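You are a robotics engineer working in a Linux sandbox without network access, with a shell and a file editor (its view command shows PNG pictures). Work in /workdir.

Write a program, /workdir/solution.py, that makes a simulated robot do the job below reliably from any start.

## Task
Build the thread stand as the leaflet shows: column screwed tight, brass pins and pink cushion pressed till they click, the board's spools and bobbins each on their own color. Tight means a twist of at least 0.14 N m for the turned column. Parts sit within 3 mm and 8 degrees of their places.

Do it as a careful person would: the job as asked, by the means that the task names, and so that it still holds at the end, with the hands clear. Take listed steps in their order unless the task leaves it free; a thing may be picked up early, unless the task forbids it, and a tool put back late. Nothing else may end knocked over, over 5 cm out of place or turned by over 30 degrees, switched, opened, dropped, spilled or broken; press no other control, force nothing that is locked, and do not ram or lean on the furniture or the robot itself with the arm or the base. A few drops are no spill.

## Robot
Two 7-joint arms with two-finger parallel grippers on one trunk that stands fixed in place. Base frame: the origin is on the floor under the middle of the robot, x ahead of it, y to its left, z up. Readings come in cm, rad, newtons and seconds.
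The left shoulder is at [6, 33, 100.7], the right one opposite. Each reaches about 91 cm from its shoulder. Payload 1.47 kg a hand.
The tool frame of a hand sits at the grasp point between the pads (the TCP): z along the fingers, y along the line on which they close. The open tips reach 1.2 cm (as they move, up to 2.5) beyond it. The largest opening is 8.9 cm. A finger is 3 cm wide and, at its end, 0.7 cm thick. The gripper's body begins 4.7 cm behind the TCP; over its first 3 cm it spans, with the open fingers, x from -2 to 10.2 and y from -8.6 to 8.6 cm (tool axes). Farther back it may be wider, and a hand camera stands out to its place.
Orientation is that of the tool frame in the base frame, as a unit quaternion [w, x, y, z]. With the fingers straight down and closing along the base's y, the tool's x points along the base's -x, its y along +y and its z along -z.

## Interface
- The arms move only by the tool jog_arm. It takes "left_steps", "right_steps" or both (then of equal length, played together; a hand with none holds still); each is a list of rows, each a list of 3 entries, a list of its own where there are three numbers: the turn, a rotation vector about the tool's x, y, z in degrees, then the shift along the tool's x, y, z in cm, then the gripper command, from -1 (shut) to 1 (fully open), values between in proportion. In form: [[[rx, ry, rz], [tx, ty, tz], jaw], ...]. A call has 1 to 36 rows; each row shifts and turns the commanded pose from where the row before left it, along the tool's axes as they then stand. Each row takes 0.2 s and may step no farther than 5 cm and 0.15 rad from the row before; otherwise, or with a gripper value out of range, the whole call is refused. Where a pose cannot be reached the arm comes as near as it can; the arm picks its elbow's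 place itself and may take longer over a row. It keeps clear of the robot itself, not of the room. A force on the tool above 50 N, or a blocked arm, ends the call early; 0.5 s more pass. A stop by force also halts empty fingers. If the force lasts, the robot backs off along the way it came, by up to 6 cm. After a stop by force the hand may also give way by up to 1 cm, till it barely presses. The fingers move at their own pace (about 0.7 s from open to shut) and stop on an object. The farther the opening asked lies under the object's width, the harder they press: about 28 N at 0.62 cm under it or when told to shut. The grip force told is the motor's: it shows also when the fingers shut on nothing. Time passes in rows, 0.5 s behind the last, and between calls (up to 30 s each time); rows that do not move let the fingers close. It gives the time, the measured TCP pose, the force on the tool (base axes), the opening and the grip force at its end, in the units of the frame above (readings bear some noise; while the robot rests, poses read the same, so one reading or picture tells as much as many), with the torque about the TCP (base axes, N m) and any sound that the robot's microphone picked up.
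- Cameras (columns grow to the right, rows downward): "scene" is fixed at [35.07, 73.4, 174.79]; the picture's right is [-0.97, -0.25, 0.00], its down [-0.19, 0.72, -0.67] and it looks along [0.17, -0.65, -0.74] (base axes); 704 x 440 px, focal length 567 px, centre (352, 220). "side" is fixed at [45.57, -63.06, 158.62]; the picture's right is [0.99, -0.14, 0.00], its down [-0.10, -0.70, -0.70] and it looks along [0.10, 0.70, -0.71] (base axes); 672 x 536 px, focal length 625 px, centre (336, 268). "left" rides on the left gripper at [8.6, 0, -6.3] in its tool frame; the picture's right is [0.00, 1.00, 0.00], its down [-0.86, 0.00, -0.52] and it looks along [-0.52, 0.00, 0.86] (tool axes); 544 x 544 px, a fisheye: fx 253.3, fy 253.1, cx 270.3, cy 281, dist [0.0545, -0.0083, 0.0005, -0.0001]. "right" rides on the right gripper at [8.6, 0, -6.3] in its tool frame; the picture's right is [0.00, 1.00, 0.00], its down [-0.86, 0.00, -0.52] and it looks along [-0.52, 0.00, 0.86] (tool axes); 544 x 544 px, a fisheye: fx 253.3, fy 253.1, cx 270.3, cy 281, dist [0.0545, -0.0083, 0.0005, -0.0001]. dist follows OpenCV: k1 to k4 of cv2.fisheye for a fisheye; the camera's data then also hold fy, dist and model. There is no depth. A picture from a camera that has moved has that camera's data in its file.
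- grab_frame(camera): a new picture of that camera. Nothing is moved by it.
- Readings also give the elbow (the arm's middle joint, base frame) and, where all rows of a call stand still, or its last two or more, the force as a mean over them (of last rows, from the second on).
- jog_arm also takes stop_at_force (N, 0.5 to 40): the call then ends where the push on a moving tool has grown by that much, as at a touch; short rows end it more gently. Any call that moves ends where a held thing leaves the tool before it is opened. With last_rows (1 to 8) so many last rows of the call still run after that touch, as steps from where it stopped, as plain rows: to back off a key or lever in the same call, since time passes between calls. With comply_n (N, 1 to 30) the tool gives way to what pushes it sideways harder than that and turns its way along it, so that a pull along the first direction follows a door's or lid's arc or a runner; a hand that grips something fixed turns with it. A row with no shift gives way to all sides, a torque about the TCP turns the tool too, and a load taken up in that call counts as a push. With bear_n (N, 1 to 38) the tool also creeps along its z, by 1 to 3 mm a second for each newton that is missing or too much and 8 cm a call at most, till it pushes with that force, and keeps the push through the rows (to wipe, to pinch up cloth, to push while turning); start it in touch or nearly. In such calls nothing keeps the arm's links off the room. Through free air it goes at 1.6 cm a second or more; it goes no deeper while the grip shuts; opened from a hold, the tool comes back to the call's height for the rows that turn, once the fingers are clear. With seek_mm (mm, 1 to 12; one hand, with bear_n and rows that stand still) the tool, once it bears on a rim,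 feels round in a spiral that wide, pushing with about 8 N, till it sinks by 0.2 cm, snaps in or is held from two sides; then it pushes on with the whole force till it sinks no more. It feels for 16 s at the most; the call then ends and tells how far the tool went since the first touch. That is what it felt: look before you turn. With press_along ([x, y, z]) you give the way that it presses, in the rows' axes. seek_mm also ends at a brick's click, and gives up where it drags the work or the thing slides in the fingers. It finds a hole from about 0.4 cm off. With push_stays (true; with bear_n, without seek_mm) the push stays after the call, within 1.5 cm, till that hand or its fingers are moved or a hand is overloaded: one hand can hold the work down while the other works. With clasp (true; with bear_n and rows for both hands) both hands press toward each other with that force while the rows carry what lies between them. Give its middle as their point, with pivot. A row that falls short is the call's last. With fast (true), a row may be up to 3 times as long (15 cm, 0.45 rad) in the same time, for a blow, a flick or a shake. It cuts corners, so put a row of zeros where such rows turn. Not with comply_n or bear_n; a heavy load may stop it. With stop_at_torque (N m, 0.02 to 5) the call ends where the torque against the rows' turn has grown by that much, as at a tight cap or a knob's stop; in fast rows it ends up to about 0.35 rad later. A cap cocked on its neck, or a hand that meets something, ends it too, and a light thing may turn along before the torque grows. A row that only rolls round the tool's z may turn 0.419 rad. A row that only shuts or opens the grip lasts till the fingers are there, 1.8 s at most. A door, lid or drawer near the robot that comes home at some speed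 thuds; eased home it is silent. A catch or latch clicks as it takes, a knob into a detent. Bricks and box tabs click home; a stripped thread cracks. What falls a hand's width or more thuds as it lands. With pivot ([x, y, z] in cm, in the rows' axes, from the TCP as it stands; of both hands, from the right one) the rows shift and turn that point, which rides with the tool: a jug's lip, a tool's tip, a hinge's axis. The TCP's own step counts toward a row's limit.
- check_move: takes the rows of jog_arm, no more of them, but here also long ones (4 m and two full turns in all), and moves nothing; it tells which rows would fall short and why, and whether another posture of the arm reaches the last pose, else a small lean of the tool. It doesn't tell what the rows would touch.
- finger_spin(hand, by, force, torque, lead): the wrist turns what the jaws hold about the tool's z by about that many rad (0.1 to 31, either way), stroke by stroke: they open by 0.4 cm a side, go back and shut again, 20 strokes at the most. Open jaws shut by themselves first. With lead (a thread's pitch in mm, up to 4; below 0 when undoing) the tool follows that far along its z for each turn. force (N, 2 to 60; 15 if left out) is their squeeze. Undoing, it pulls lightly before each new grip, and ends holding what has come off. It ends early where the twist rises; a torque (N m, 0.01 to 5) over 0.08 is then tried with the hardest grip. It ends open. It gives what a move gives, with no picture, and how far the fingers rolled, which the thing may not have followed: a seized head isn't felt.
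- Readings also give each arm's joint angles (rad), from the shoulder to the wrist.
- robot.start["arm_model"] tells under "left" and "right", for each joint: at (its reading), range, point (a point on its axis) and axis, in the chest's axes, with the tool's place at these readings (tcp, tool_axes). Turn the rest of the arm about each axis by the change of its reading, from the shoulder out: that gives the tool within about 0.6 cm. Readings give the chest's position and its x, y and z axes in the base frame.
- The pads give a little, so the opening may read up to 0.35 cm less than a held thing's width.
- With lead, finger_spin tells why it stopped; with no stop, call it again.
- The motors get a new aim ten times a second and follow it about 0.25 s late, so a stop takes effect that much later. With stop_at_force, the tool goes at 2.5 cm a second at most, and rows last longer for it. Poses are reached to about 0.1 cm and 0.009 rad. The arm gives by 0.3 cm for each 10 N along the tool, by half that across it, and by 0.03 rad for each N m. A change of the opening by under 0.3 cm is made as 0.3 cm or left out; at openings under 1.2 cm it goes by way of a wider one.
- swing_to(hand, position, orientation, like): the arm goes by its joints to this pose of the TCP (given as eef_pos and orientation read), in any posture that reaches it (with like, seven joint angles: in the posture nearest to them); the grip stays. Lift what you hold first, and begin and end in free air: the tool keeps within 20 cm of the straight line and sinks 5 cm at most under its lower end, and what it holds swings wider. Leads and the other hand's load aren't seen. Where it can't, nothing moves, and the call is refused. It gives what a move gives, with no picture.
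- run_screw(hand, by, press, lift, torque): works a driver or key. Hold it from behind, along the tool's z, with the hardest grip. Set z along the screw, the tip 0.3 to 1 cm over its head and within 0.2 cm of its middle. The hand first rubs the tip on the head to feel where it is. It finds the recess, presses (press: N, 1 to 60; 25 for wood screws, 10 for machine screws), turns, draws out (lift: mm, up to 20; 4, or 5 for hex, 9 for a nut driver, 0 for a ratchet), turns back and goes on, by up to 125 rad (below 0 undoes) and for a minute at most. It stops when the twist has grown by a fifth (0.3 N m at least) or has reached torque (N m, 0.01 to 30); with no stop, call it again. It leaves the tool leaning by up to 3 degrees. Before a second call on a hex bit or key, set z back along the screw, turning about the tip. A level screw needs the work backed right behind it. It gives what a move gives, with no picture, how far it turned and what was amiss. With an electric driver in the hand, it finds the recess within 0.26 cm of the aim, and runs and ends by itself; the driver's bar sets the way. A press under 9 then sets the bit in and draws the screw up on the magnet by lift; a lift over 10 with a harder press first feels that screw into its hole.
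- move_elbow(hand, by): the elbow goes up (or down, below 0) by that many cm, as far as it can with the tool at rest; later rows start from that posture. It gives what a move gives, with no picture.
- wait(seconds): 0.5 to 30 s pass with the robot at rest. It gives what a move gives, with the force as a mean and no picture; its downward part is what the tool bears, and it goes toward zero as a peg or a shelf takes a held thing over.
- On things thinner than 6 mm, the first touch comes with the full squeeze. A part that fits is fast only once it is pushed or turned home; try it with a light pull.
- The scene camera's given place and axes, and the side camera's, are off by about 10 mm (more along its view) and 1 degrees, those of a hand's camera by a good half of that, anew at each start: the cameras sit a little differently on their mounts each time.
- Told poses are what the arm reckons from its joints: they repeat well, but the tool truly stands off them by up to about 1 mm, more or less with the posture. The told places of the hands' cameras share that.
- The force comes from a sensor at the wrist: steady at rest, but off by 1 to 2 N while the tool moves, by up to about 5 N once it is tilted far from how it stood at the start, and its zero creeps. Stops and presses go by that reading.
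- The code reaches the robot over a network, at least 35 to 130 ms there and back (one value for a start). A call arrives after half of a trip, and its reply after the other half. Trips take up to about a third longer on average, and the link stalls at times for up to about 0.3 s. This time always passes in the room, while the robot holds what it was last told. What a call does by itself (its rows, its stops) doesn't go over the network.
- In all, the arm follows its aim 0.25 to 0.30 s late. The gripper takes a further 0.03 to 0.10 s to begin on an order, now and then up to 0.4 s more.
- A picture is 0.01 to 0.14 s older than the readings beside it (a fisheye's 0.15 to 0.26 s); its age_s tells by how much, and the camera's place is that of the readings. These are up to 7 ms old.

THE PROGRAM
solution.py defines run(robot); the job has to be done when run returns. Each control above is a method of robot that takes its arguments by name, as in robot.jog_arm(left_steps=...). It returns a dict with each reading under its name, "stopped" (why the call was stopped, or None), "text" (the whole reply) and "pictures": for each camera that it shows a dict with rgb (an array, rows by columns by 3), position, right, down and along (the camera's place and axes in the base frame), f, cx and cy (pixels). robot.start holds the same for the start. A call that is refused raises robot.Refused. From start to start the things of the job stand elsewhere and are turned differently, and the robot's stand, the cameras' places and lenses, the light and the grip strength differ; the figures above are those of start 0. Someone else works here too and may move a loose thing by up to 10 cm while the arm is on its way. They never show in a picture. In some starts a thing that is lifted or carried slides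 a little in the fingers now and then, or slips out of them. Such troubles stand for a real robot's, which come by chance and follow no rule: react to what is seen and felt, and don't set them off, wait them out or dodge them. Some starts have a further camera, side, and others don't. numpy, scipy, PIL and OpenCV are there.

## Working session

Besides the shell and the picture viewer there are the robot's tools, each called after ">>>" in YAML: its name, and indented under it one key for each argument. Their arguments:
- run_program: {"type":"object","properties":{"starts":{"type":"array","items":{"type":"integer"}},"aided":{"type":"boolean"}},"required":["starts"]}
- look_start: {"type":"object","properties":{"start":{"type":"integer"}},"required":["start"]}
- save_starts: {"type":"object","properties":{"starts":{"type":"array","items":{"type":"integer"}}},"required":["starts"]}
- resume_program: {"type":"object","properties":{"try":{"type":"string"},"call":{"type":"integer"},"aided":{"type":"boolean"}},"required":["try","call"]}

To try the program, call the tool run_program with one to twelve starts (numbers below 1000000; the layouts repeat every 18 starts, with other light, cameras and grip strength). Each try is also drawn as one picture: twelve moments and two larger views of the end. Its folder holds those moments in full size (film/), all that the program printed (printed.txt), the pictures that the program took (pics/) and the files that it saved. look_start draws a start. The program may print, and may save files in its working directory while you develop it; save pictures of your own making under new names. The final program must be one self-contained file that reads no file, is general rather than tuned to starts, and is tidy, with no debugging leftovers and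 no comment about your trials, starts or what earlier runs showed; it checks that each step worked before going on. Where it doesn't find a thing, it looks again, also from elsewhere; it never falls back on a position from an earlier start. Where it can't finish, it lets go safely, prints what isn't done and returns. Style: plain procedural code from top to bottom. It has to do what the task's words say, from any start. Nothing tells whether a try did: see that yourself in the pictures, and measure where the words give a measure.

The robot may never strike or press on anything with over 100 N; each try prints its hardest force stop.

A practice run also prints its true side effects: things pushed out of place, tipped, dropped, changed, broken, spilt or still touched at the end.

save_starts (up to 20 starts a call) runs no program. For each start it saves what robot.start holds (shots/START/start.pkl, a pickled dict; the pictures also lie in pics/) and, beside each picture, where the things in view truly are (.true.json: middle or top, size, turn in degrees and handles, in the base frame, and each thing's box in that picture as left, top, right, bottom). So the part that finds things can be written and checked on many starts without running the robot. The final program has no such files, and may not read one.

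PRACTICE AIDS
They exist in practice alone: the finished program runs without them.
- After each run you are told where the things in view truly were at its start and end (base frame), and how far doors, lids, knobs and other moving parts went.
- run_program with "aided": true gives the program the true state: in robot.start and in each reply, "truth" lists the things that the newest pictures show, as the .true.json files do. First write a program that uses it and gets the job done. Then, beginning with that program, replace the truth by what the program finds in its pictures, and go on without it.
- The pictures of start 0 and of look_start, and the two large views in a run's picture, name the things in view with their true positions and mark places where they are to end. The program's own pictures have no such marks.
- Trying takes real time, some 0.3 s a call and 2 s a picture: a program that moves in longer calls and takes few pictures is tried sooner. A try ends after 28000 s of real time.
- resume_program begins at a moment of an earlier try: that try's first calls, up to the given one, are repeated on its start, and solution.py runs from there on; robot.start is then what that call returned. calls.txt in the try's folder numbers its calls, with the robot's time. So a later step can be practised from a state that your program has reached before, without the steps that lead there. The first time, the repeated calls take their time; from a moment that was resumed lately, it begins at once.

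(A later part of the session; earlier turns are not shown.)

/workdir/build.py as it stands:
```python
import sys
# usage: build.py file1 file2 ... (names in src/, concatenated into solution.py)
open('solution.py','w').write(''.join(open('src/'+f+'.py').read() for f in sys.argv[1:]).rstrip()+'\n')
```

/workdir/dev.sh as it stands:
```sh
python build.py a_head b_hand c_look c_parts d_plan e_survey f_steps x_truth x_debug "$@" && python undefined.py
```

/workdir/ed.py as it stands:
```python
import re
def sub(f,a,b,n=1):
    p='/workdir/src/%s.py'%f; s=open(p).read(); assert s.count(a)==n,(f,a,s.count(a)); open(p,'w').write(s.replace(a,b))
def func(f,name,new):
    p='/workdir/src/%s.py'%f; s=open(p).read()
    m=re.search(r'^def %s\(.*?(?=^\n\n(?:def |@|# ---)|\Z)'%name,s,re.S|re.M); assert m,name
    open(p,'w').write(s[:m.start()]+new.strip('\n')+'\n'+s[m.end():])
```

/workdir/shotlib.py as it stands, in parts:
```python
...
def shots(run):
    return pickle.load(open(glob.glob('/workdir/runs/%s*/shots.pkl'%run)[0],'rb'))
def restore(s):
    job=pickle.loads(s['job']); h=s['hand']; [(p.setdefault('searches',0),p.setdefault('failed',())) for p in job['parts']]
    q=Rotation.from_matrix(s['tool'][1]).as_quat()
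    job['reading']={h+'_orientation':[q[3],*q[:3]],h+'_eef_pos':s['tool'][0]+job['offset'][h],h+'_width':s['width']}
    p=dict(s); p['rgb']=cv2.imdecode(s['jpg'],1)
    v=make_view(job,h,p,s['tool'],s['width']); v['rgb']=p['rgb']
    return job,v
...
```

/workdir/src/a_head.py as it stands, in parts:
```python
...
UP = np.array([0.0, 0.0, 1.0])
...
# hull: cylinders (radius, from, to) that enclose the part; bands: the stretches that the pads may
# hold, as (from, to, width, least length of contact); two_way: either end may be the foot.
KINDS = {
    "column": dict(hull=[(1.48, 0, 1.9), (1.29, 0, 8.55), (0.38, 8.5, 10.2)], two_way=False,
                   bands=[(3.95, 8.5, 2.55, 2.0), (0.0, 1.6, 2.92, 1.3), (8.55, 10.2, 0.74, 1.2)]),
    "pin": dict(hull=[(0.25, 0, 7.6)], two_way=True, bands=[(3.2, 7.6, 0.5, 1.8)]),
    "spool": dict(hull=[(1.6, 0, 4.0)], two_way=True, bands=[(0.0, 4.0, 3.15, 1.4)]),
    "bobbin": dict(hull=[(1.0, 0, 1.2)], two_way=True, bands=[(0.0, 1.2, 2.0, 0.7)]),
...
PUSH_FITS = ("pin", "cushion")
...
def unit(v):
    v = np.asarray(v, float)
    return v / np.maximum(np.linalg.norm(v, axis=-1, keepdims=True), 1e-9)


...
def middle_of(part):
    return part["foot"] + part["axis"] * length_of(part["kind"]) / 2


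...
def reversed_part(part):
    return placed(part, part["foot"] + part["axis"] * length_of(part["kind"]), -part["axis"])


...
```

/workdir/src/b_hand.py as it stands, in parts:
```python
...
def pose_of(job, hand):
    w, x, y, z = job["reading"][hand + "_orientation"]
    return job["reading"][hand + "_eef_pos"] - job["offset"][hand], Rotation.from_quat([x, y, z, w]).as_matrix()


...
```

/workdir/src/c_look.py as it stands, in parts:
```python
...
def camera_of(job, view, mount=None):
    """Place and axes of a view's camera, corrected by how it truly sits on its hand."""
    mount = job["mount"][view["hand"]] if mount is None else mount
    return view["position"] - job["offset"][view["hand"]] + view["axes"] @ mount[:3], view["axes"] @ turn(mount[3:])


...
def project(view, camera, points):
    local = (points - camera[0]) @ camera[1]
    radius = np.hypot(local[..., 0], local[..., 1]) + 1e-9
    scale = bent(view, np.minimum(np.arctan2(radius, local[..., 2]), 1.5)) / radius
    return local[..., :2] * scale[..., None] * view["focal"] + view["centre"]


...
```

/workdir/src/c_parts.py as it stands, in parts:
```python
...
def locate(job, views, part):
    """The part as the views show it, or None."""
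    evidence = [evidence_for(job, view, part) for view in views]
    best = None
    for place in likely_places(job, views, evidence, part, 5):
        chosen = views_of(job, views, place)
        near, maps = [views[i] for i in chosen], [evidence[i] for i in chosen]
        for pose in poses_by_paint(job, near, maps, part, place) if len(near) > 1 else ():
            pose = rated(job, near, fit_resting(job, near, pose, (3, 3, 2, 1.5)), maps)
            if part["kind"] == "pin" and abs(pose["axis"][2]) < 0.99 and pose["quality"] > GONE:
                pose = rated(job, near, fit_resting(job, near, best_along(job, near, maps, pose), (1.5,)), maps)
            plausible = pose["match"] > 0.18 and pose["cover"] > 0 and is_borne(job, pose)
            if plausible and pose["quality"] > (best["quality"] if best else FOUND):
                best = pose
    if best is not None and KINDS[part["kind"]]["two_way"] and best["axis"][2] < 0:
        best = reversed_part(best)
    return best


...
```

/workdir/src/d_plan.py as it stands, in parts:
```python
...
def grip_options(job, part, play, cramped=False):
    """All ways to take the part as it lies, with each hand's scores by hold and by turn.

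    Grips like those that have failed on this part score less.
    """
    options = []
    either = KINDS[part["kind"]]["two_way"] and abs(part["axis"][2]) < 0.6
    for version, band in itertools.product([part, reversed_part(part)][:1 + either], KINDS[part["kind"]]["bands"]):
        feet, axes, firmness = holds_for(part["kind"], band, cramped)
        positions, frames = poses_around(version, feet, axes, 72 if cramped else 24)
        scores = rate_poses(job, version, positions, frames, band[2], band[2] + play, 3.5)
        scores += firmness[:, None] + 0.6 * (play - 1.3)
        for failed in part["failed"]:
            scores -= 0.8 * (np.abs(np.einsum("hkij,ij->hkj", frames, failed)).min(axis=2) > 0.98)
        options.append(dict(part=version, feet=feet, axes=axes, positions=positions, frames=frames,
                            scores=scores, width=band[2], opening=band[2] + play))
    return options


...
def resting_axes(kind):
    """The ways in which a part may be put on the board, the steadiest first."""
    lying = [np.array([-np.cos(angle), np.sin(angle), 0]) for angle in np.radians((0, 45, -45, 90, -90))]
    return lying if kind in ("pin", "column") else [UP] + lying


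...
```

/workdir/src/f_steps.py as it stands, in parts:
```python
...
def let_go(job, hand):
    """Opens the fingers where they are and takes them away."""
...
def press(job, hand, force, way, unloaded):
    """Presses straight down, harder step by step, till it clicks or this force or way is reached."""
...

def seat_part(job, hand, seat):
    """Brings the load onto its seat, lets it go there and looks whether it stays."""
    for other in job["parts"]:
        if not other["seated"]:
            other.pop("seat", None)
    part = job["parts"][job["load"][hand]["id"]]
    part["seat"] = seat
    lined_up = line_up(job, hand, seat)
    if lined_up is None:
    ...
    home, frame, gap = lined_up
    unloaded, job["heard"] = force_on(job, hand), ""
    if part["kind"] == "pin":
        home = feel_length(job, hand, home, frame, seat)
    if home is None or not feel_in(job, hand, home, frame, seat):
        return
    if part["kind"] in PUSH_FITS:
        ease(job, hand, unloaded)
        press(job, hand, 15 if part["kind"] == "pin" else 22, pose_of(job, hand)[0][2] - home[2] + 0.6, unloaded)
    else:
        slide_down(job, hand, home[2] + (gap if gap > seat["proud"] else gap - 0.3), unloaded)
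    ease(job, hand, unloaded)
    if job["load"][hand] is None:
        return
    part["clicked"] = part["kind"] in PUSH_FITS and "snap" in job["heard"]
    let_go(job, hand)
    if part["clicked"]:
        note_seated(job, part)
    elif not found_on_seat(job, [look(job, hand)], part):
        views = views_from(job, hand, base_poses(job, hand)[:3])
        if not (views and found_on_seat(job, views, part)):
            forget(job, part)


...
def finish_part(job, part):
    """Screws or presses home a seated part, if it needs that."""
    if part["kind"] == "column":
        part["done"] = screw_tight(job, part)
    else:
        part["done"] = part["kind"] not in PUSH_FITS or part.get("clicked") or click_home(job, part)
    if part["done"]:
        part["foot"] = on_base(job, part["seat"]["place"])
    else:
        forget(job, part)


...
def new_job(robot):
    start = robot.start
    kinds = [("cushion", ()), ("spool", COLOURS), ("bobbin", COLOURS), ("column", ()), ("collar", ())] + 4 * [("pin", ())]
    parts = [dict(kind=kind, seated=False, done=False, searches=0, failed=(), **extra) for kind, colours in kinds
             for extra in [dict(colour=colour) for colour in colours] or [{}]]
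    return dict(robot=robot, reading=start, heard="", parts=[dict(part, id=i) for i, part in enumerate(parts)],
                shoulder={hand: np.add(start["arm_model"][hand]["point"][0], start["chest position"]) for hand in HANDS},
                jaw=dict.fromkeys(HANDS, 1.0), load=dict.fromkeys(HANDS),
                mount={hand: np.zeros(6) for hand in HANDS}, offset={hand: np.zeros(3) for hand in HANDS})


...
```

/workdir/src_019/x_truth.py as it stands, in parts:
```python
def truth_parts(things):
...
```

View /workdir/runs/022_start0/film.png

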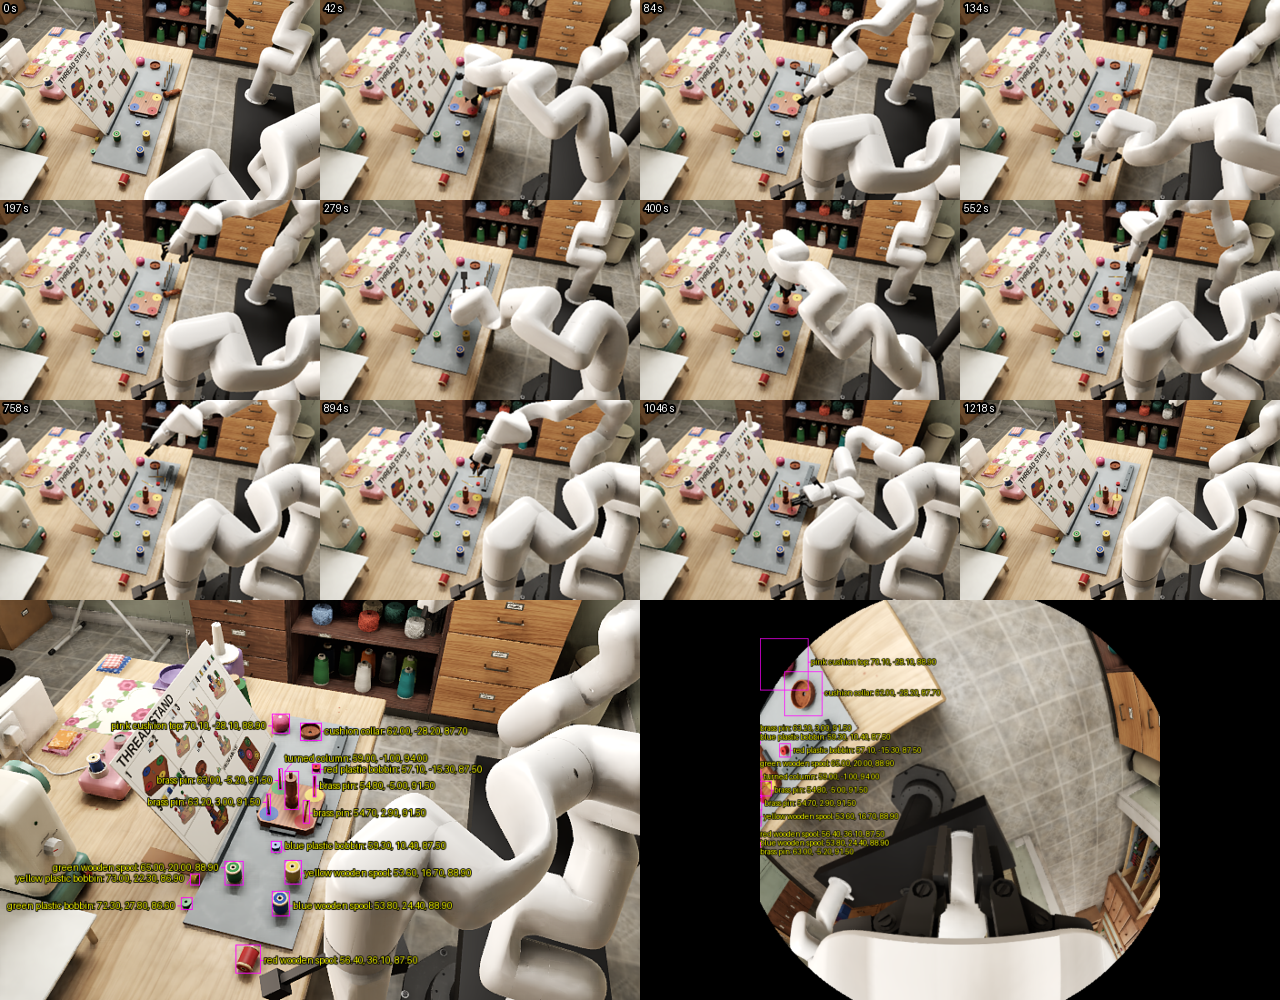

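```bash
cd /workdir && awk '$1>=842 && $1<=885' runs/022_start0/log.txt | sed 's/  */ /g' | cut -c1-130; export OMP_NUM_THREADS=1; python - <<'EOF'
exec(open('shotlib.py').read())
S=shots('022_start0')
for s in S[-8:]:
    print(s['n'],[(np.round(t['centre'],2).tolist(),t['tilt']) for t in s['truth'] if 'pin' in t['name']])
EOF
```

```text
 842 1020.6 joints right [-0.47 1.52 1.44 2.42 -0.09 -1.3 -1.44] loaded
 844 1026.0 tap aim [0.9 0. 3.67] end [ 0.92 -0.03 1.43] F [0.36 0.28 0.98] 
 844 1026.0 longer 0.22743124512335555
 844 1026.0 > feel_in right [53.27 1.79 94.17] {}
 844 1026.0 lean 89 x [0.01 0. 1. ]
 846 1029.0 tap aim [0. 0. 1.5] end [ 0. -0.02 0.74] F [-0.3 -0.3 -1. ] free
 846 1029.0 < feel_in = True
 847 1030.2 > press right 15 1.34 [0.14 0.12 0.12]
 848 1030.2 . press [53.24 1.81 94.47] F [0.3 0. 0.3] T [-0.04 0.06 0.01] w 0.48 26.5 
 849 1032.0 . press [53.21 1.81 94.19] F [ 0.2 -0.2 1.7] T [-0.04 0.06 0.01] w 0.48 26.0 
 850 1033.8 . press [53.17 1.79 94.17] F [-0.6 -0.7 7. ] T [ 0. -0.01 -0.03] w 0.48 25.8 
 851 1035.6 . press [53.23 1.83 94.16] F [-1.6 -1.1 11.4] T [ 0.03 -0.02 -0.01] w 0.48 26.5 
 852 1037.4 . press [53.2 1.78 94.15] F [-0.4 0.6 13.7] T [ 0.17 -0.13 0.02] w 0.48 26.6 
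 853 1039.0 . press [53.19 1.8 94.14] F [-0.6 -0.6 15.2] T [ 0.13 -0.15 -0.01] w 0.48 26.0 
 854 1040.4 . press [53.27 1.81 94.03] F [-0.3 0.6 16. ] T [ 0.23 -0.2 0.05] w 0.48 26.4 
 855 1041.8 . press [53.31 1.83 94.05] F [0.9 2. 7.4] T [ 0.21 -0.14 0.05] w 0.48 26.3 
 856 1043.2 . press [53.32 1.83 94.08] F [0.6 1.9 5. ] T [ 0.17 -0.08 0.03] w 0.48 26.3 
 857 1044.6 . press [53.33 1.86 94.09] F [0.6 1. 2.9] T [ 0.06 -0.01 0. ] w 0.48 26.4 
 857 1046.0 < press = None
 858 1047.2 > let_go right
 860 1049.5 < let_go = pin [-3.93 4.22 2.52] [0. 0. 1.] m0.62 c0.83
 861 1049.5 on seat pin 1 True true-est [ 0.07 0.05 -0. ] tilt 178
 861 1049.5 < seat_part = None
 861 1049.5 > click_home pin [-4.01 4.17 3. ] [0. 0. 1.]
 861 1049.5 > touch [2] [55.03 3.15 96.1 ] 1.50
 862 1049.5 . touch [51.88 0.71 93.98] F [0.3 0.2 0.2] T [-0.02 0.04 -0.02] w 0.0 23.1 
 865 1056.0 . touch [ 55. 3.2 100.04] F [ 0. -0.2 -0.2] T [ 0.04 0.01 -0.03] w 0.0 22.5 
 866 1056.8 . touch [ 55. 3.2 100.04] F [ 0.1 -0.1 -0.3] T [ 0.02 0.02 -0.03] w 0.0 22.3 
 867 1058.0 . touch [55.03 3.18 97.7 ] F [ 0.1 -0.3 0.4] T [ 0.04 0.02 -0.02] w 0.0 22.1 the force on the tool changed by as much 
 867 1064.1 < touch = [2]
 867 1064.1 > press right 37 2.50 [ 0.05 -0.13 -0.24]
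 868 1064.1 . press [55.03 3.19 97.68] F [ 0.1 -0.3 4.1] T [ 0.06 0. -0.02] w 0.0 21.7 
 869 1065.9 . press [55.08 3.28 97.65] F [-0.1 0. 9. ] T [ 0.03 -0.03 -0.02] w 0.0 22.3 
 870 1067.7 . press [55.05 3.23 97.64] F [ 0.4 0.1 12.3] T [ 0.03 0. -0.02] w 0.0 22.1 
 871 1069.5 . press [55.09 3.33 97.63] F [-0.6 0.2 16.9] T [ 0.03 -0.04 -0.03] w 0.0 22.7 
 872 1071.3 . press [55.09 3.28 97.62] F [-0.1 0.4 20.2] T [ 0.09 -0.05 -0.02] w 0.0 22.4 
 873 1073.1 . press [55.09 3.28 97.61] F [ 0.5 0.2 25.2] T [ 0.08 -0.05 -0.03] w 0.0 21.9 
 874 1074.9 . press [55.1 3.33 97.6 ] F [-0.3 0.6 29.1] T [ 0.09 -0.04 -0.03] w 0.0 21.7 
 875 1076.7 . press [55.12 3.34 97.59] F [-0.4 1. 33.2] T [ 0.09 -0.04 -0.03] w 0.0 22.0 
 876 1078.5 . press [55.13 3.31 97.59] F [ 0.4 0.9 34.5] T [ 0.11 -0.08 -0.02] w 0.0 22.5 
 877 1080.1 . press [55.11 3.22 97.62] F [ 1.2 0.4 36.5] T [ 0.1 -0.08 -0.02] w 0.0 22.1 
 878 1081.5 . press [55.08 3.25 97.62] F [ 1. 0.5 37.8] T [ 0.11 -0.1 -0.02] w 0.0 22.5 
 879 1082.9 . press [54.99 3.02 97.64] F [ 0.3 -0.1 23.4] T [ 0.05 -0.05 -0.03] w 0.0 21.7 
 880 1084.5 . press [54.85 3. 97.67] F [-0.2 0.5 13.8] T [ 0.03 -0.04 -0.03] w 0.0 21.8 
 881 1085.9 . press [54.76 2.83 97.66] F [-0.1 -0.1 7.8] T [ 0.03 -0.01 -0.02] w 0.0 22.2 
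 882 1087.3 . press [54.73 2.77 97.69] F [-0.1 -0.2 4. ] T [ 0.02 -0.02 -0.02] w 0.0 22.2 
 883 1088.7 . press [54.74 2.79 97.69] F [-0.2 -0.2 2.8] T [ 0.02 -0.02 -0.02] w 0.0 21.8 
 884 1090.1 . press [54.75 2.8 97.7 ] F [0. 0. 2.1] T [ 0.01 0. -0.02] w 0.0 22.0 
 884 1091.5 < press = None
 885 1092.7 < click_home = True
 885 1092.7 < next_plan pin = plan(right pin 2.7 w0.50+1.3 slant 90 lean 0 roll -39 final)
 885 1092.7 > pick plan(right pin 2.7 w0.50+1.3 slant 90 lean 0 roll -39 final)
906 [([63.2, 3.0, 91.5], 0), ([54.8, 2.9, 91.5], 174), ([63.0, -5.2, 91.5], 0), ([64.6, -11.4, 87.1], 90), ([70.1, -28.1, 88.9], 0)]
909 [([63.2, 3.0, 91.5], 0), ([54.8, 2.9, 91.5], 174), ([63.0, -5.2, 91.5], 0), ([64.6, -11.4, 87.1], 90), ([70.1, -28.1, 88.9], 0)]
912 [([63.2, 3.0, 91.5], 0), ([54.8, 2.9, 91.5], 174), ([63.0, -5.2, 91.5], 0), ([64.6, -11.4, 87.1], 90), ([70.1, -28.1, 88.9], 0)]
915 [([63.2, 3.0, 91.5], 0), ([54.8, 2.9, 91.5], 174), ([63.0, -5.2, 91.5], 0), ([64.6, -11.4, 87.1], 90), ([70.1, -28.1, 88.9], 0)]
918 [([63.2, 3.0, 91.5], 0), ([54.8, 2.9, 91.5], 174), ([63.0, -5.2, 91.5], 0), ([64.6, -11.4, 87.1], 90), ([70.1, -28.1, 88.9], 0)]
923 [([63.2, 3.0, 91.5], 0), ([54.8, 2.9, 91.5], 174), ([63.0, -5.2, 91.5], 0), ([64.6, -11.4, 87.1], 90), ([70.1, -28.1, 88.9], 0)]
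934 [([63.2, 3.0, 91.5], 0), ([54.8, 2.9, 91.5], 174), ([63.0, -5.2, 91.5], 0), ([61.9, -17.6, 87.1], 90), ([70.1, -28.1, 88.9], 0)]
937 [([63.2, 3.0, 91.5], 0), ([54.8, 2.9, 91.5], 174), ([63.0, -5.2, 91.5], 0), ([61.9, -17.6, 87.1], 90), ([70.1, -28.1, 88.9], 0)]
```

```bash
cd /workdir && export OMP_NUM_THREADS=1; cat > t.py <<'EOF'
from shotlib import *
S=shots('022_start0')
ims=[]
for n in (757,766,836,888,918,923,937):
    s=[s for s in S if s['n']==n][0]; job,v=restore(s)
    T=[t for t in truth_parts(s['truth']) if t['kind']=='pin' and abs(t['axis'][2])<.5]
    t=min(T,key=lambda t:np.linalg.norm(middle_of(t)-camera_of(job,v)[0]))
    cam=camera_of(job,v); eye=cam[0]
    a=t['axis']; side=unit(np.cross(a,eye-middle_of(t)))
    u,w=np.meshgrid(np.linspace(-1,8.6,1200),np.linspace(-.56,.56,140))
    px=project(v,cam,t['foot']+u[...,None]*a+w[...,None]*side).astype(np.float32)
    ims.append(cv2.remap(v['rgb'][...,::-1].copy(),px[...,0],px[...,1],cv2.INTER_CUBIC)); print(n,a,[ (x['yaw'],x['tilt'],x['size']) for x in s['truth'] if 'pin' in x['name'] and 60<x['tilt']<120])
cv2.imwrite('v/ends.png',np.vstack(ims))
EOF
python t.py
```

```text
757 [-0.97 -0.22  0.  ] [(-77.0, 90, [0.5, 0.5, 7.6]), (67.0, 90, [0.5, 0.5, 7.6])]
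766 [-0.97 -0.22  0.  ] [(-77.0, 90, [0.5, 0.5, 7.6]), (67.0, 90, [0.5, 0.5, 7.6])]
836 [ 0.92 -0.39  0.  ] [(-77.0, 90, [0.5, 0.5, 7.6]), (67.0, 90, [0.5, 0.5, 7.6])]
888 [ 0.92 -0.39  0.  ] [(67.0, 90, [0.5, 0.5, 7.6])]
918 [ 0.95 -0.33  0.  ] [(71.0, 90, [0.5, 0.5, 7.6])]
923 [ 0.95 -0.33  0.  ] [(71.0, 90, [0.5, 0.5, 7.6])]
937 [-0.71 -0.71  0.  ] [(-45.0, 90, [0.5, 0.5, 7.6])]
```

View /workdir/v/ends.png

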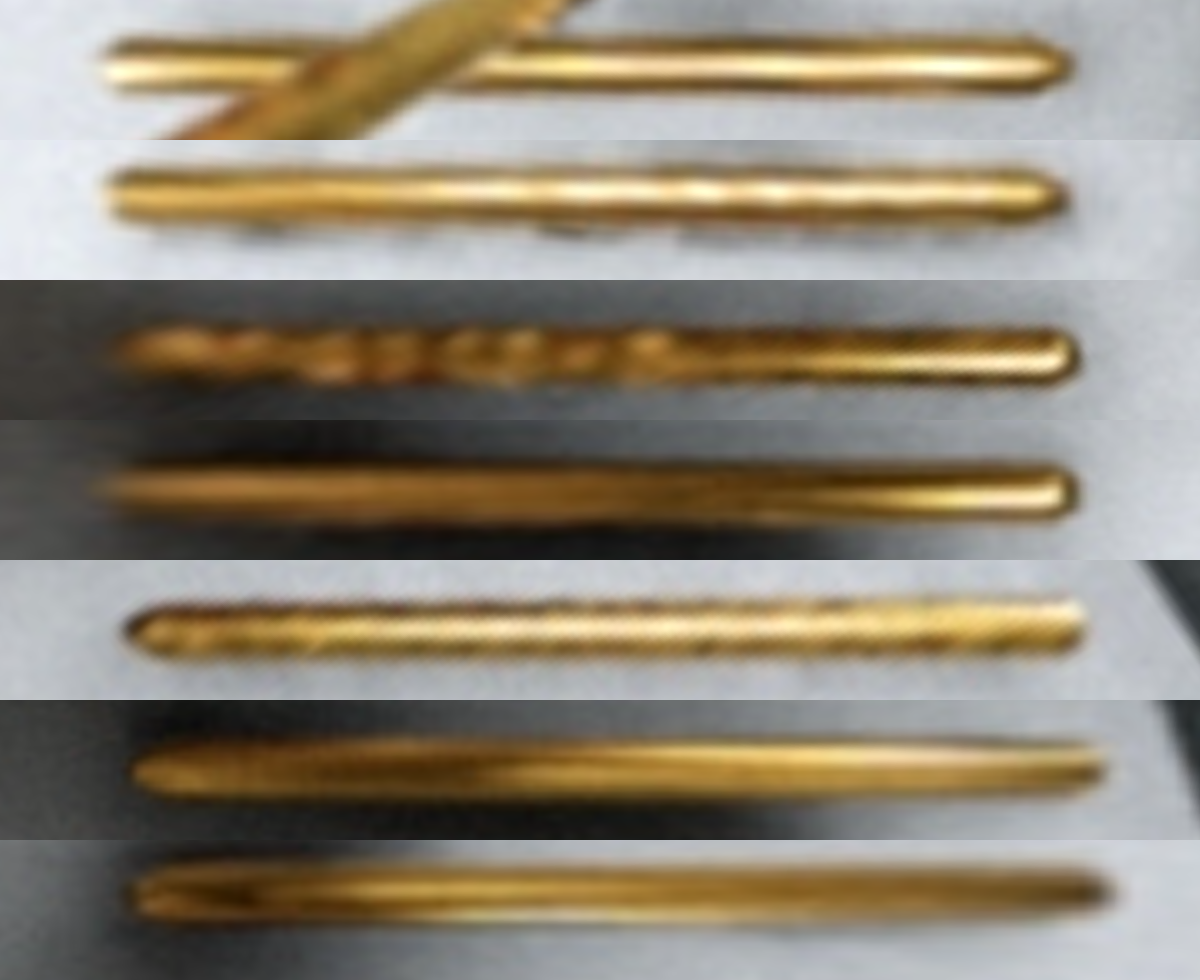

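```bash
cd /workdir && export OMP_NUM_THREADS=1; python - <<'EOF'
from ed import *
sub('c_parts','''    if best is not None and KINDS[part["kind"]]["two_way"] and best["axis"][2] < 0:''','''    if best is not None and KINDS[part["kind"]]["two_way"] and best["axis"] @ (UP + 0.3 * part.get("axis", UP)) < 0:''')
sub('d_plan','''    either = KINDS[part["kind"]]["two_way"] and abs(part["axis"][2]) < 0.6''','''    either = KINDS[part["kind"]]["two_way"] and abs(part["axis"][2]) < 0.6 and not part.get("foot_known")''')
sub('d_plan','''    return lying if kind in ("pin", "column") else [UP] + lying''','''    return dict(column=lying, pin=[-axis for axis in lying]).get(kind, [UP] + lying)''')
sub('f_steps','''        press(job, hand, 15 if part["kind"] == "pin" else 22, pose_of(job, hand)[0][2] - home[2] + 0.6, unloaded)
''','''        press(job, hand, 15 if part["kind"] == "pin" else 22, pose_of(job, hand)[0][2] - home[2] + 0.6, unloaded)
        part["clicked"] = "snap" in job["heard"]
''')
sub('f_steps','''    part["clicked"] = part["kind"] in PUSH_FITS and "snap" in job["heard"]
    let_go(job, hand)
''','''    if is_upside_down(job, hand, home):
        job["load"][hand], part["foot_known"] = reversed_part(job["load"][hand]), True
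        return
    let_go(job, hand)
''')
sub('f_steps','''def seat_part(job, hand, seat):''','''def is_upside_down(job, hand, home):
    """Whether a pin that was taken up lying has gone all the way in without a click, as its round end does."""
    load = job["load"][hand]
    crosswise = load["kind"] == "pin" and abs(load["axis"][2]) < 0.8
    return crosswise and "snap" not in job["heard"] and pose_of(job, hand)[0][2] < home[2] + 0.2


def seat_part(job, hand, seat):''')
sub('f_steps','''part.get("clicked") or''','''part["clicked"] or''')
sub('f_steps','''seated=False, done=False, searches=0, failed=(), **extra) for kind, colours in kinds
             for extra in''','''seated=False, clicked=False, done=False, searches=0, failed=(), **extra)
             for kind, colours in kinds for extra in''')
sub('a_head','''two_way: either end may be the foot.''','''two_way: both ends look much alike.''')
EOF
cat tlying.py
```

```text
exec(open('tplan.py').read().split("if __name__")[0])
rng=np.random.default_rng(int(sys.argv[1]))
for s in map(int,sys.argv[2:]):
  for trial in range(5):
    job=load(s); P=job['parts']
    col=[p for p in P if p['kind']=='column'][0]; col.update(foot=on_base(job,(0,0,0)),axis=UP,seated=True,done=True)
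    pins=[p for p in P if p['kind']=='pin']
    for p in pins[:3]: p.update(foot=seat_of(job,p)['foot'],axis=UP); p.update(seated=True,done=True)
    p=pins[3]
    while 1:
        a=rng.uniform(0,np.pi); ax=np.array([np.cos(a),np.sin(a),0]); m=on_stand(job,(rng.uniform(-8,8),rng.uniform(-22,5),0)); m=at_rest(job,'pin',m[None],ax[None])[0]
        p.update(foot=m-3.8*ax,axis=ax); d=scene_distance(job,part_balls(p)[:,:3],other_parts(job,p))
        if d.min()>-.05 and np.mean(d<.3)>.4: break
    print('--'); simulate(job,s,['pin'],True)
```

```bash
cd /workdir && export OMP_NUM_THREADS=1; sed -i "s/a=rng.uniform(0,np.pi); ax/p['foot_known']=True; a=rng.uniform(0,2*np.pi); ax/" tlying.py; (python tlying.py 1 5 2 > v/o1.txt 2>&1 & python tlying.py 2 17 10 > v/o2.txt 2>&1; wait); cat v/o1.txt v/o2.txt | sed 's/  */ /g' | cut -c1-120 | grep -v "^--"
```

```text
5 pin [ -3. -10.6 -1.8] [ 0.9 -0.3 0. ] 0s final left 2.79 w0.50+1.3 slant 90 lean 0 roll 19 gap 0.0
5 pin [ 4.6 -13.8 -1.8] [-0.5 0.9 0. ] 0s final right 2.60 w0.50+1.3 slant 90 lean 0 roll 95 gap 0.0
5 pin [-3.8 -1.7 0.2] [0.3 1. 0. ] 1s RELAY right 1.26 w0.50+0.6 slant 90 lean 0 roll 38 gap 87.2
5 pin [ 3. -12. -1.8] [ 0.7 0.7 -0. ] 0s final right 2.79 w0.50+1.3 slant 90 lean 0 roll 20 gap 0.0
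5 pin [-5.4 4.2 0.2] [-0.2 1. 0. ] 0s final left 3.60 w0.50+1.3 slant -59 lean 30 roll -56 gap 0.0
5 pin [1.8 2.8 0.2] [ 0.2 -1. 0. ] NONE <<<<<<<<
2 pin [ 0.5 -9.6 -1.8] [1. 0.2 0. ] 0s RELAY right 2.25 w0.50+0.8 slant 90 lean 0 roll -10 gap 87.2
2 pin [ 3. -25.5 -1.8] [ 1. -0. -0.] 0s final right 2.79 w0.50+1.3 slant 90 lean 0 roll -10 gap 0.0
2 pin [-3.8 0.7 0.2] [-0.8 -0.6 0. ] 1s final left 2.52 w0.50+1.3 slant 90 lean 0 roll -116 gap 0.0
2 pin [ 0.2 -1.7 0.2] [-1. -0.1 0. ] 0s RELAY left -1.07 w0.50+0.6 slant -29 lean 60 roll 33 gap 87.1
2 pin [ 6. 15. -1.8] [ 0. 1. -0.] 1s final left 2.55 w0.50+1.3 slant 90 lean 0 roll 100 gap 0.0
2 pin [ 5.1 -3.6 0.2] [0.6 0.8 0. ] 0s RELAY right 0.20 w0.50+0.6 slant 119 lean 41 roll 17 gap 87.1
2 pin [ 6. -13.5 -1.8] [ 0. 1. -0.] 0s RELAY right 2.24 w0.50+1.3 slant 90 lean 0 roll 69 gap 87.2
2 pin [ 4.5 -25.5 -1.8] [ 0.7 0.7 -0. ] 0s final right 2.77 w0.50+1.3 slant 90 lean 0 roll 33 gap 0.0
2 pin [-4.9 -0.3 0.2] [ 0.2 -1. 0. ] 1s RELAY left 1.16 w0.50+0.6 slant 90 lean 0 roll -44 gap 87.2
2 pin [-3. 21. -1.8] [ 1. -0. -0.] 0s final left 2.79 w0.50+1.3 slant 90 lean 0 roll 7 gap 0.0
17 pin [-3.2 -0. 0.2] [-0.1 1. 0. ] 0s RELAY right -0.98 w0.50+0.6 slant 150 lean 60 roll 62 gap 87.2
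17 pin [-3. 12. -1.8] [ 1. -0. -0.] 0s final left 2.77 w0.50+1.3 slant 90 lean 0 roll 22 gap 0.0
17 pin [ 1.6 -2.3 0.2] [0.8 0.5 0. ] 0s RELAY right -0.94 w0.50+0.6 slant 150 lean 60 roll 4 gap 87.2
17 pin [ 1.5 12. -1.8] [ 1. -0. -0.] 0s final left 2.77 w0.50+1.3 slant 90 lean 0 roll 21 gap 0.0
17 pin [ 1. -17.9 -1.8] [-0.5 -0.8 0. ] 1s RELAY right 2.24 w0.50+1.3 slant 90 lean 0 roll -138 gap 87.2
17 pin [ 3. -30. -1.8] [ 1. -0. -0.] 0s final right 2.80 w0.50+1.3 slant 90 lean 0 roll -2 gap 0.0
17 pin [ 2.7 -10.6 -1.8] [-0.9 0.4 0. ] 1s RELAY right 2.25 w0.50+0.8 slant 90 lean 0 roll 134 gap 87.2
17 pin [ 3. -30. -1.8] [ 1. -0. -0.] 0s final right 2.80 w0.50+1.3 slant 90 lean 0 roll -2 gap 0.0
17 pin [ 2.3 -11. -1.8] [ 0.6 -0.8 0. ] 0s final right 2.69 w0.50+1.3 slant 90 lean 0 roll -72 gap 0.0
10 pin [ 0.4 -16.2 -1.8] [-0.5 0.8 0. ] 0s final right 2.61 w0.50+1.3 slant 90 lean 0 roll 95 gap 0.0
10 pin [ -1.5 -16.7 -1.8] [ 0.1 -1. 0. ] 1s final right 2.56 w0.50+1.3 slant 90 lean 0 roll -106 gap 0.0
10 pin [0.1 3.3 0.2] [-0.7 -0.7 0. ] NONE <<<<<<<<
10 pin [ 1.2 -5.3 0.2] [ 0. -1. 0.] 0s final right 4.30 w0.50+1.3 slant -45 lean 45 roll 61 gap 0.0
10 pin [ -1. -13.8 -1.8] [0.2 1. 0. ] 0s final right 2.64 w0.50+1.3 slant 90 lean 0 roll 48 gap 0.0
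```

```bash
cd /workdir && bash dev.sh
```

```text
(no output)
```

>>> run_program:
  starts: [0,1,2,3,4,5]
  aided: true

```text
start 0: the program ran to its end; ended at 1542 s after 930 calls; force stops 0; side effects: none; picture: runs/023_start0/film.png
truly, at the start (base frame, cm): green wooden spool middle [65.0, 20.0, 88.9], turned -103.0 degrees; green plastic bobbin middle [72.3, 27.8, 86.6], turned -14.0 degrees; red wooden spool middle [56.4, 36.1, 87.5], turned 177.0 degrees; red plastic bobbin middle [57.2, -15.4, 87.5], turned -61.0 degrees; blue wooden spool middle [53.8, 24.4, 88.9], turned 176.0 degrees; blue plastic bobbin middle [59.3, 10.4, 87.5], turned 39.0 degrees; yellow wooden spool middle [53.6, 16.7, 88.9], turned 145.0 degrees; yellow plastic bobbin middle [73.0, 22.3, 86.9], turned -90.0 degrees; cushion collar middle [62.0, -28.2, 87.7], turned 138.0 degrees; turned column middle [48.5, -11.1, 88.0], turned -43.0 degrees; brass pin middle [53.2, -13.5, 90.7], turned -90.0 degrees; brass pin middle [53.2, -18.3, 90.7], turned -90.0 degrees; brass pin middle [53.2, -23.1, 90.7], turned -90.0 degrees; brass pin middle [53.2, -27.9, 90.7], turned -90.0 degrees; pink cushion top middle [70.1, -28.1, 88.9], turned -10.0 degrees; thread stand base middle [59.0, -1.0, 88.5], turned -90.0 degrees
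truly, at the end (base frame, cm): green wooden spool middle [63.1, -5.1, 90.9], turned -156.0 degrees; green plastic bobbin middle [63.0, -5.1, 93.5], turned -44.0 degrees; red wooden spool middle [54.9, 3.2, 90.9], turned 170.0 degrees; red plastic bobbin middle [55.0, 3.2, 93.5], turned -52.0 degrees; blue wooden spool middle [63.1, 3.1, 90.9], turned -163.0 degrees; blue plastic bobbin middle [63.2, 3.1, 93.5], turned 32.0 degrees; yellow wooden spool middle [54.8, -5.0, 90.9], turned 174.0 degrees; yellow plastic bobbin middle [54.9, -5.1, 93.5], turned 148.0 degrees; cushion collar middle [59.0, -0.9, 98.2], turned 167.0 degrees; turned column middle [59.0, -1.0, 94.0], turned 13.0 degrees; brass pin middle [54.9, -5.0, 91.5], turned -83.0 degrees; brass pin middle [63.2, 3.1, 91.5], turned -68.0 degrees; brass pin middle [63.0, -5.1, 91.5], turned -105.0 degrees; brass pin middle [55.0, 3.2, 91.5], turned -102.0 degrees; pink cushion top middle [59.0, -1.0, 100.0], turned 35.0 degrees
The column is screwed in with 0.21 N m.
The thread stand is built.

start 1: the program ran to its end; ended at 961 s after 533 calls; force stops 0; side effects: none; picture: runs/023_start1/film.png
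truly, at the start (base frame, cm): green wooden spool middle [78.7, 24.9, 87.5], turned 87.0 degrees; green plastic bobbin middle [70.5, 9.3, 87.5], turned -159.0 degrees; red wooden spool middle [54.6, 22.4, 88.9], turned 151.0 degrees; red plastic bobbin middle [69.1, 13.8, 87.5], turned -52.0 degrees; blue wooden spool middle [54.9, 12.3, 88.9], turned -158.0 degrees; blue plastic bobbin middle [65.4, 3.1, 87.5], turned 18.0 degrees; yellow wooden spool middle [54.4, 3.4, 88.9], turned 3.0 degrees; yellow plastic bobbin middle [74.6, 19.7, 87.5], turned -94.0 degrees; cushion collar middle [64.5, -30.5, 87.7], turned -50.0 degrees; turned column middle [67.2, -22.2, 88.3], turned -111.0 degrees; brass pin middle [58.2, -18.5, 90.7], turned -90.0 degrees; brass pin middle [58.2, -23.3, 90.7], turned -90.0 degrees; brass pin middle [58.2, -28.1, 90.7], turned -90.0 degrees; brass pin middle [58.2, -32.9, 90.7], turned -90.0 degrees; pink cushion top middle [78.4, -34.2, 88.5], turned 22.0 degrees; thread stand base middle [64.0, -6.0, 88.5], turned -90.0 degrees
truly, at the end (base frame, cm): green wooden spool middle [68.1, -10.1, 90.9], turned -157.0 degrees; green plastic bobbin middle [68.1, -10.2, 93.5], turned 122.0 degrees; red wooden spool middle [60.0, -1.9, 90.9], turned 128.0 degrees; red plastic bobbin middle [60.0, -1.8, 93.5], turned -68.0 degrees; blue wooden spool middle [68.2, -2.0, 90.9], turned 164.0 degrees; blue plastic bobbin middle [68.2, -1.9, 93.5], turned -19.0 degrees; yellow wooden spool middle [59.9, -10.0, 90.9], turned 16.0 degrees; yellow plastic bobbin middle [59.9, -10.0, 93.5], turned -118.0 degrees; cushion collar middle [64.0, -5.9, 98.2], turned -28.0 degrees; turned column middle [64.0, -6.0, 94.0], turned -150.0 degrees; brass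 pin middle [68.0, -10.1, 91.5], turned -37.0 degrees; brass pin middle [60.0, -1.8, 91.5], turned -105.0 degrees; brass pin middle [59.8, -10.0, 91.5], turned -74.0 degrees; brass pin middle [68.2, -1.9, 91.5], turned -52.0 degrees; pink cushion top middle [64.0, -6.0, 100.0], turned 84.0 degrees
The column is screwed in with 0.21 N m.
The thread stand is built.

start 2: the program ran to its end; ended at 1057 s after 609 calls; force stops 0; side effects: none; picture: runs/023_start2/film.png
truly, at the start (base frame, cm): green wooden spool middle [56.8, 16.4, 88.9], turned 38.0 degrees; green plastic bobbin middle [65.6, -7.6, 87.5], turned -1.0 degrees; red wooden spool middle [54.9, 35.8, 88.9], turned -139.0 degrees; red plastic bobbin middle [53.6, -8.4, 87.1], turned 5.0 degrees; blue wooden spool middle [61.5, 30.5, 88.9], turned 160.0 degrees; blue plastic bobbin middle [74.9, 32.0, 87.5], turned -103.0 degrees; yellow wooden spool middle [54.3, 29.7, 88.9], turned 132.0 degrees; yellow plastic bobbin middle [63.9, 19.1, 87.5], turned -32.0 degrees; cushion collar middle [65.6, -15.6, 87.7], turned -180.0 degrees; turned column middle [61.8, -28.2, 88.3], turned -99.0 degrees; brass pin middle [58.2, -8.5, 90.7], turned -90.0 degrees; brass pin middle [58.2, -13.3, 90.7], turned -90.0 degrees; brass pin middle [58.2, -18.1, 90.7], turned -90.0 degrees; brass pin middle [58.2, -22.9, 90.7], turned -90.0 degrees; pink cushion top middle [70.8, -27.1, 88.9], turned 65.0 degrees; thread stand base middle [64.0, 4.0, 88.5], turned -90.0 degrees
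truly, at the end (base frame, cm): green wooden spool middle [68.0, -0.3, 90.9], turned 52.0 degrees; green plastic bobbin middle [68.1, -0.2, 93.5], turned -16.0 degrees; red wooden spool middle [59.9, 8.0, 90.9], turned -173.0 degrees; red plastic bobbin middle [59.9, 8.0, 93.5], turned 53.0 degrees; blue wooden spool middle [68.1, 8.1, 90.9], turned 85.0 degrees; blue plastic bobbin middle [68.1, 8.0, 93.5], turned -111.0 degrees; yellow wooden spool middle [59.8, -0.1, 90.9], turned 148.0 degrees; yellow plastic bobbin middle [59.9, -0.2, 93.5], turned -44.0 degrees; cushion collar middle [63.9, 3.9, 98.2], turned -165.0 degrees; turned column middle [63.9, 3.9, 94.0], turned 63.0 degrees; brass pin middle [59.9, 8.0, 91.5], turned -75.0 degrees; brass pin middle [68.0, -0.2, 91.5], turned -75.0 degrees; brass pin middle [68.1, 8.0, 91.5], turned -113.0 degrees; brass pin middle [59.8, -0.2, 91.5], turned -67.0 degrees; pink cushion top middle [63.9, 3.9, 100.0], turned 94.0 degrees
The column is screwed in with 0.21 N m.
The thread stand is built.

start 3: the program ran to its end; ended at 1090 s after 576 calls; force stops 0; side effects: none; picture: runs/023_start3/film.png
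truly, at the start (base frame, cm): green wooden spool middle [63.2, 35.7, 87.5], turned -174.0 degrees; green plastic bobbin middle [53.5, 2.3, 87.1], turned 8.0 degrees; red wooden spool middle [55.4, 27.8, 88.9], turned -10.0 degrees; red plastic bobbin middle [62.1, -10.9, 87.5], turned -95.0 degrees; blue wooden spool middle [63.5, 11.0, 88.9], turned -107.0 degrees; blue plastic bobbin middle [63.0, 18.2, 87.5], turned 111.0 degrees; yellow wooden spool middle [79.4, 27.6, 87.5], turned -101.0 degrees; yellow plastic bobbin middle [54.4, 21.4, 87.5], turned 111.0 degrees; cushion collar middle [77.9, -29.9, 87.4], turned -79.0 degrees; turned column middle [67.3, 16.4, 88.3], turned -92.0 degrees; brass pin middle [58.2, -13.5, 90.7], turned -90.0 degrees; brass pin middle [58.2, -18.3, 90.7], turned -90.0 degrees; brass pin middle [58.2, -23.1, 90.7], turned -90.0 degrees; brass pin middle [58.2, -27.9, 90.7], turned -90.0 degrees; pink cushion top middle [69.3, -20.5, 88.9], turned 177.0 degrees; thread stand base middle [64.0, -1.0, 88.5], turned -90.0 degrees
truly, at the end (base frame, cm): green wooden spool middle [68.0, -5.1, 90.9], turned -105.0 degrees; green plastic bobbin middle [68.0, -5.2, 93.5], turned -74.0 degrees; red wooden spool middle [60.0, 3.2, 90.9], turned -31.0 degrees; red plastic bobbin middle [60.0, 3.2, 93.5], turned -23.0 degrees; blue wooden spool middle [68.2, 3.1, 90.9], turned -150.0 degrees; blue plastic bobbin middle [68.1, 3.0, 93.5], turned 111.0 degrees; yellow wooden spool middle [59.9, -4.9, 90.9], turned 72.0 degrees; yellow plastic bobbin middle [59.8, -5.0, 93.5], turned 96.0 degrees; cushion collar middle [64.0, -0.9, 98.2], turned -56.0 degrees; turned column middle [64.0, -1.0, 94.0], turned -15.0 degrees; brass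 pin middle [60.0, 3.2, 91.5], turned -105.0 degrees; brass pin middle [68.2, 3.1, 91.5], turned -67.0 degrees; brass pin middle [68.0, -5.1, 91.5], turned -37.0 degrees; brass pin middle [59.8, -5.0, 91.5], turned -55.0 degrees; pink cushion top middle [64.0, -1.0, 100.0], turned -168.0 degrees
The column is screwed in with 0.22 N m.
The thread stand is built.

start 4: the program ran to its end; ended at 991 s after 539 calls; force stops 0; side effects: none; picture: runs/023_start4/film.png
truly, at the start (base frame, cm): green wooden spool middle [66.6, 24.0, 88.9], turned -97.0 degrees; green plastic bobbin middle [57.0, 9.0, 87.5], turned -5.0 degrees; red wooden spool middle [69.5, 17.4, 88.9], turned -14.0 degrees; red plastic bobbin middle [53.1, 30.4, 86.6], turned -6.0 degrees; blue wooden spool middle [79.8, 26.5, 87.5], turned -89.0 degrees; blue plastic bobbin middle [54.7, 24.4, 87.5], turned 123.0 degrees; yellow wooden spool middle [71.1, 12.0, 88.9], turned 148.0 degrees; yellow plastic bobbin middle [53.2, -6.4, 86.6], turned 66.0 degrees; cushion collar middle [66.1, -33.4, 87.7], turned 172.0 degrees; turned column middle [61.3, -21.6, 88.3], turned -9.0 degrees; brass pin middle [58.2, -13.5, 90.7], turned -90.0 degrees; brass pin middle [58.2, -18.3, 90.7], turned -90.0 degrees; brass pin middle [58.2, -23.1, 90.7], turned -90.0 degrees; brass pin middle [58.2, -27.9, 90.7], turned -90.0 degrees; pink cushion top middle [78.4, -29.5, 88.5], turned -102.0 degrees
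truly, at the end (base frame, cm): green wooden spool middle [68.0, -5.1, 90.9], turned -51.0 degrees; green plastic bobbin middle [68.2, -5.1, 93.5], turned -18.0 degrees; red wooden spool middle [60.0, 3.2, 90.9], turned -26.0 degrees; red plastic bobbin middle [59.9, 3.2, 93.5], turned -29.0 degrees; blue wooden spool middle [68.1, 3.1, 90.9], turned 15.0 degrees; blue plastic bobbin middle [68.2, 3.1, 93.5], turned 77.0 degrees; yellow wooden spool middle [59.9, -5.1, 90.9], turned 165.0 degrees; yellow plastic bobbin middle [59.9, -5.0, 93.5], turned 82.0 degrees; cushion collar middle [64.0, -0.9, 98.2], turned 157.0 degrees; turned column middle [64.0, -1.0, 94.0], turned 159.0 degrees; brass pin middle [60.0, 3.2, 91.5], turned -103.0 degrees; brass pin middle [68.2, 3.1, 91.5], turned -74.0 degrees; brass pin middle [68.1, -5.1, 91.5], turned -37.0 degrees; brass pin middle [59.9, -5.0, 91.5], turned -67.0 degrees; pink cushion top middle [64.0, -1.0, 100.0], turned -49.0 degrees
The column is screwed in with 0.23 N m.
The thread stand is built.

start 5: the program ran to its end; ended at 959 s after 523 calls; force stops 0; side effects: none; picture: runs/023_start5/film.png
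truly, at the start (base frame, cm): green wooden spool middle [57.0, 36.2, 88.9], turned -145.0 degrees; green plastic bobbin middle [48.3, 3.2, 87.0], turned -43.0 degrees; red wooden spool middle [63.6, 40.5, 87.5], turned 166.0 degrees; red plastic bobbin middle [68.0, 28.7, 87.5], turned -116.0 degrees; blue wooden spool middle [59.0, 28.0, 88.9], turned 44.0 degrees; blue plastic bobbin middle [53.9, 23.3, 87.5], turned 39.0 degrees; yellow wooden spool middle [51.0, 36.3, 88.9], turned 85.0 degrees; yellow plastic bobbin middle [47.3, 22.2, 86.9], turned -97.0 degrees; cushion collar middle [58.8, -16.4, 87.7], turned 119.0 degrees; turned column middle [57.8, -24.6, 88.3], turned -35.0 degrees; brass pin middle [53.2, -8.5, 90.7], turned -90.0 degrees; brass pin middle [53.2, -13.3, 90.7], turned -90.0 degrees; brass pin middle [53.2, -18.1, 90.7], turned -90.0 degrees; brass pin middle [53.2, -22.9, 90.7], turned -90.0 degrees; pink cushion top middle [69.6, -23.6, 88.9], turned -8.0 degrees
truly, at the end (base frame, cm): green wooden spool middle [63.1, -0.2, 90.9], turned -159.0 degrees; green plastic bobbin middle [63.1, -0.2, 93.5], turned -172.0 degrees; red wooden spool middle [55.1, 8.1, 90.9], turned 69.0 degrees; red plastic bobbin middle [55.0, 8.1, 93.5], turned -135.0 degrees; blue wooden spool middle [63.2, 7.9, 90.9], turned 55.0 degrees; blue plastic bobbin middle [63.2, 8.0, 93.5], turned 32.0 degrees; yellow wooden spool middle [54.9, -0.1, 90.9], turned 93.0 degrees; yellow plastic bobbin middle [54.4, -1.2, 93.5], turned 180.0 degrees; cushion collar middle [59.0, 3.9, 98.2], turned 134.0 degrees; turned column middle [59.0, 4.0, 94.0], turned 41.0 degrees; brass pin middle [63.2, 8.0, 91.5], turned -45.0 degrees; brass pin middle [63.0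, -0.2, 91.5], turned -90.0 degrees; brass pin middle [55.0, 8.2, 91.5], turned -104.0 degrees; brass pin middle [54.8, 0.0, 91.5], turned -68.0 degrees; pink cushion top middle [59.0, 4.0, 100.0], turned 14.0 degrees
The column is screwed in with 0.23 N m.
The thread stand is built.
```

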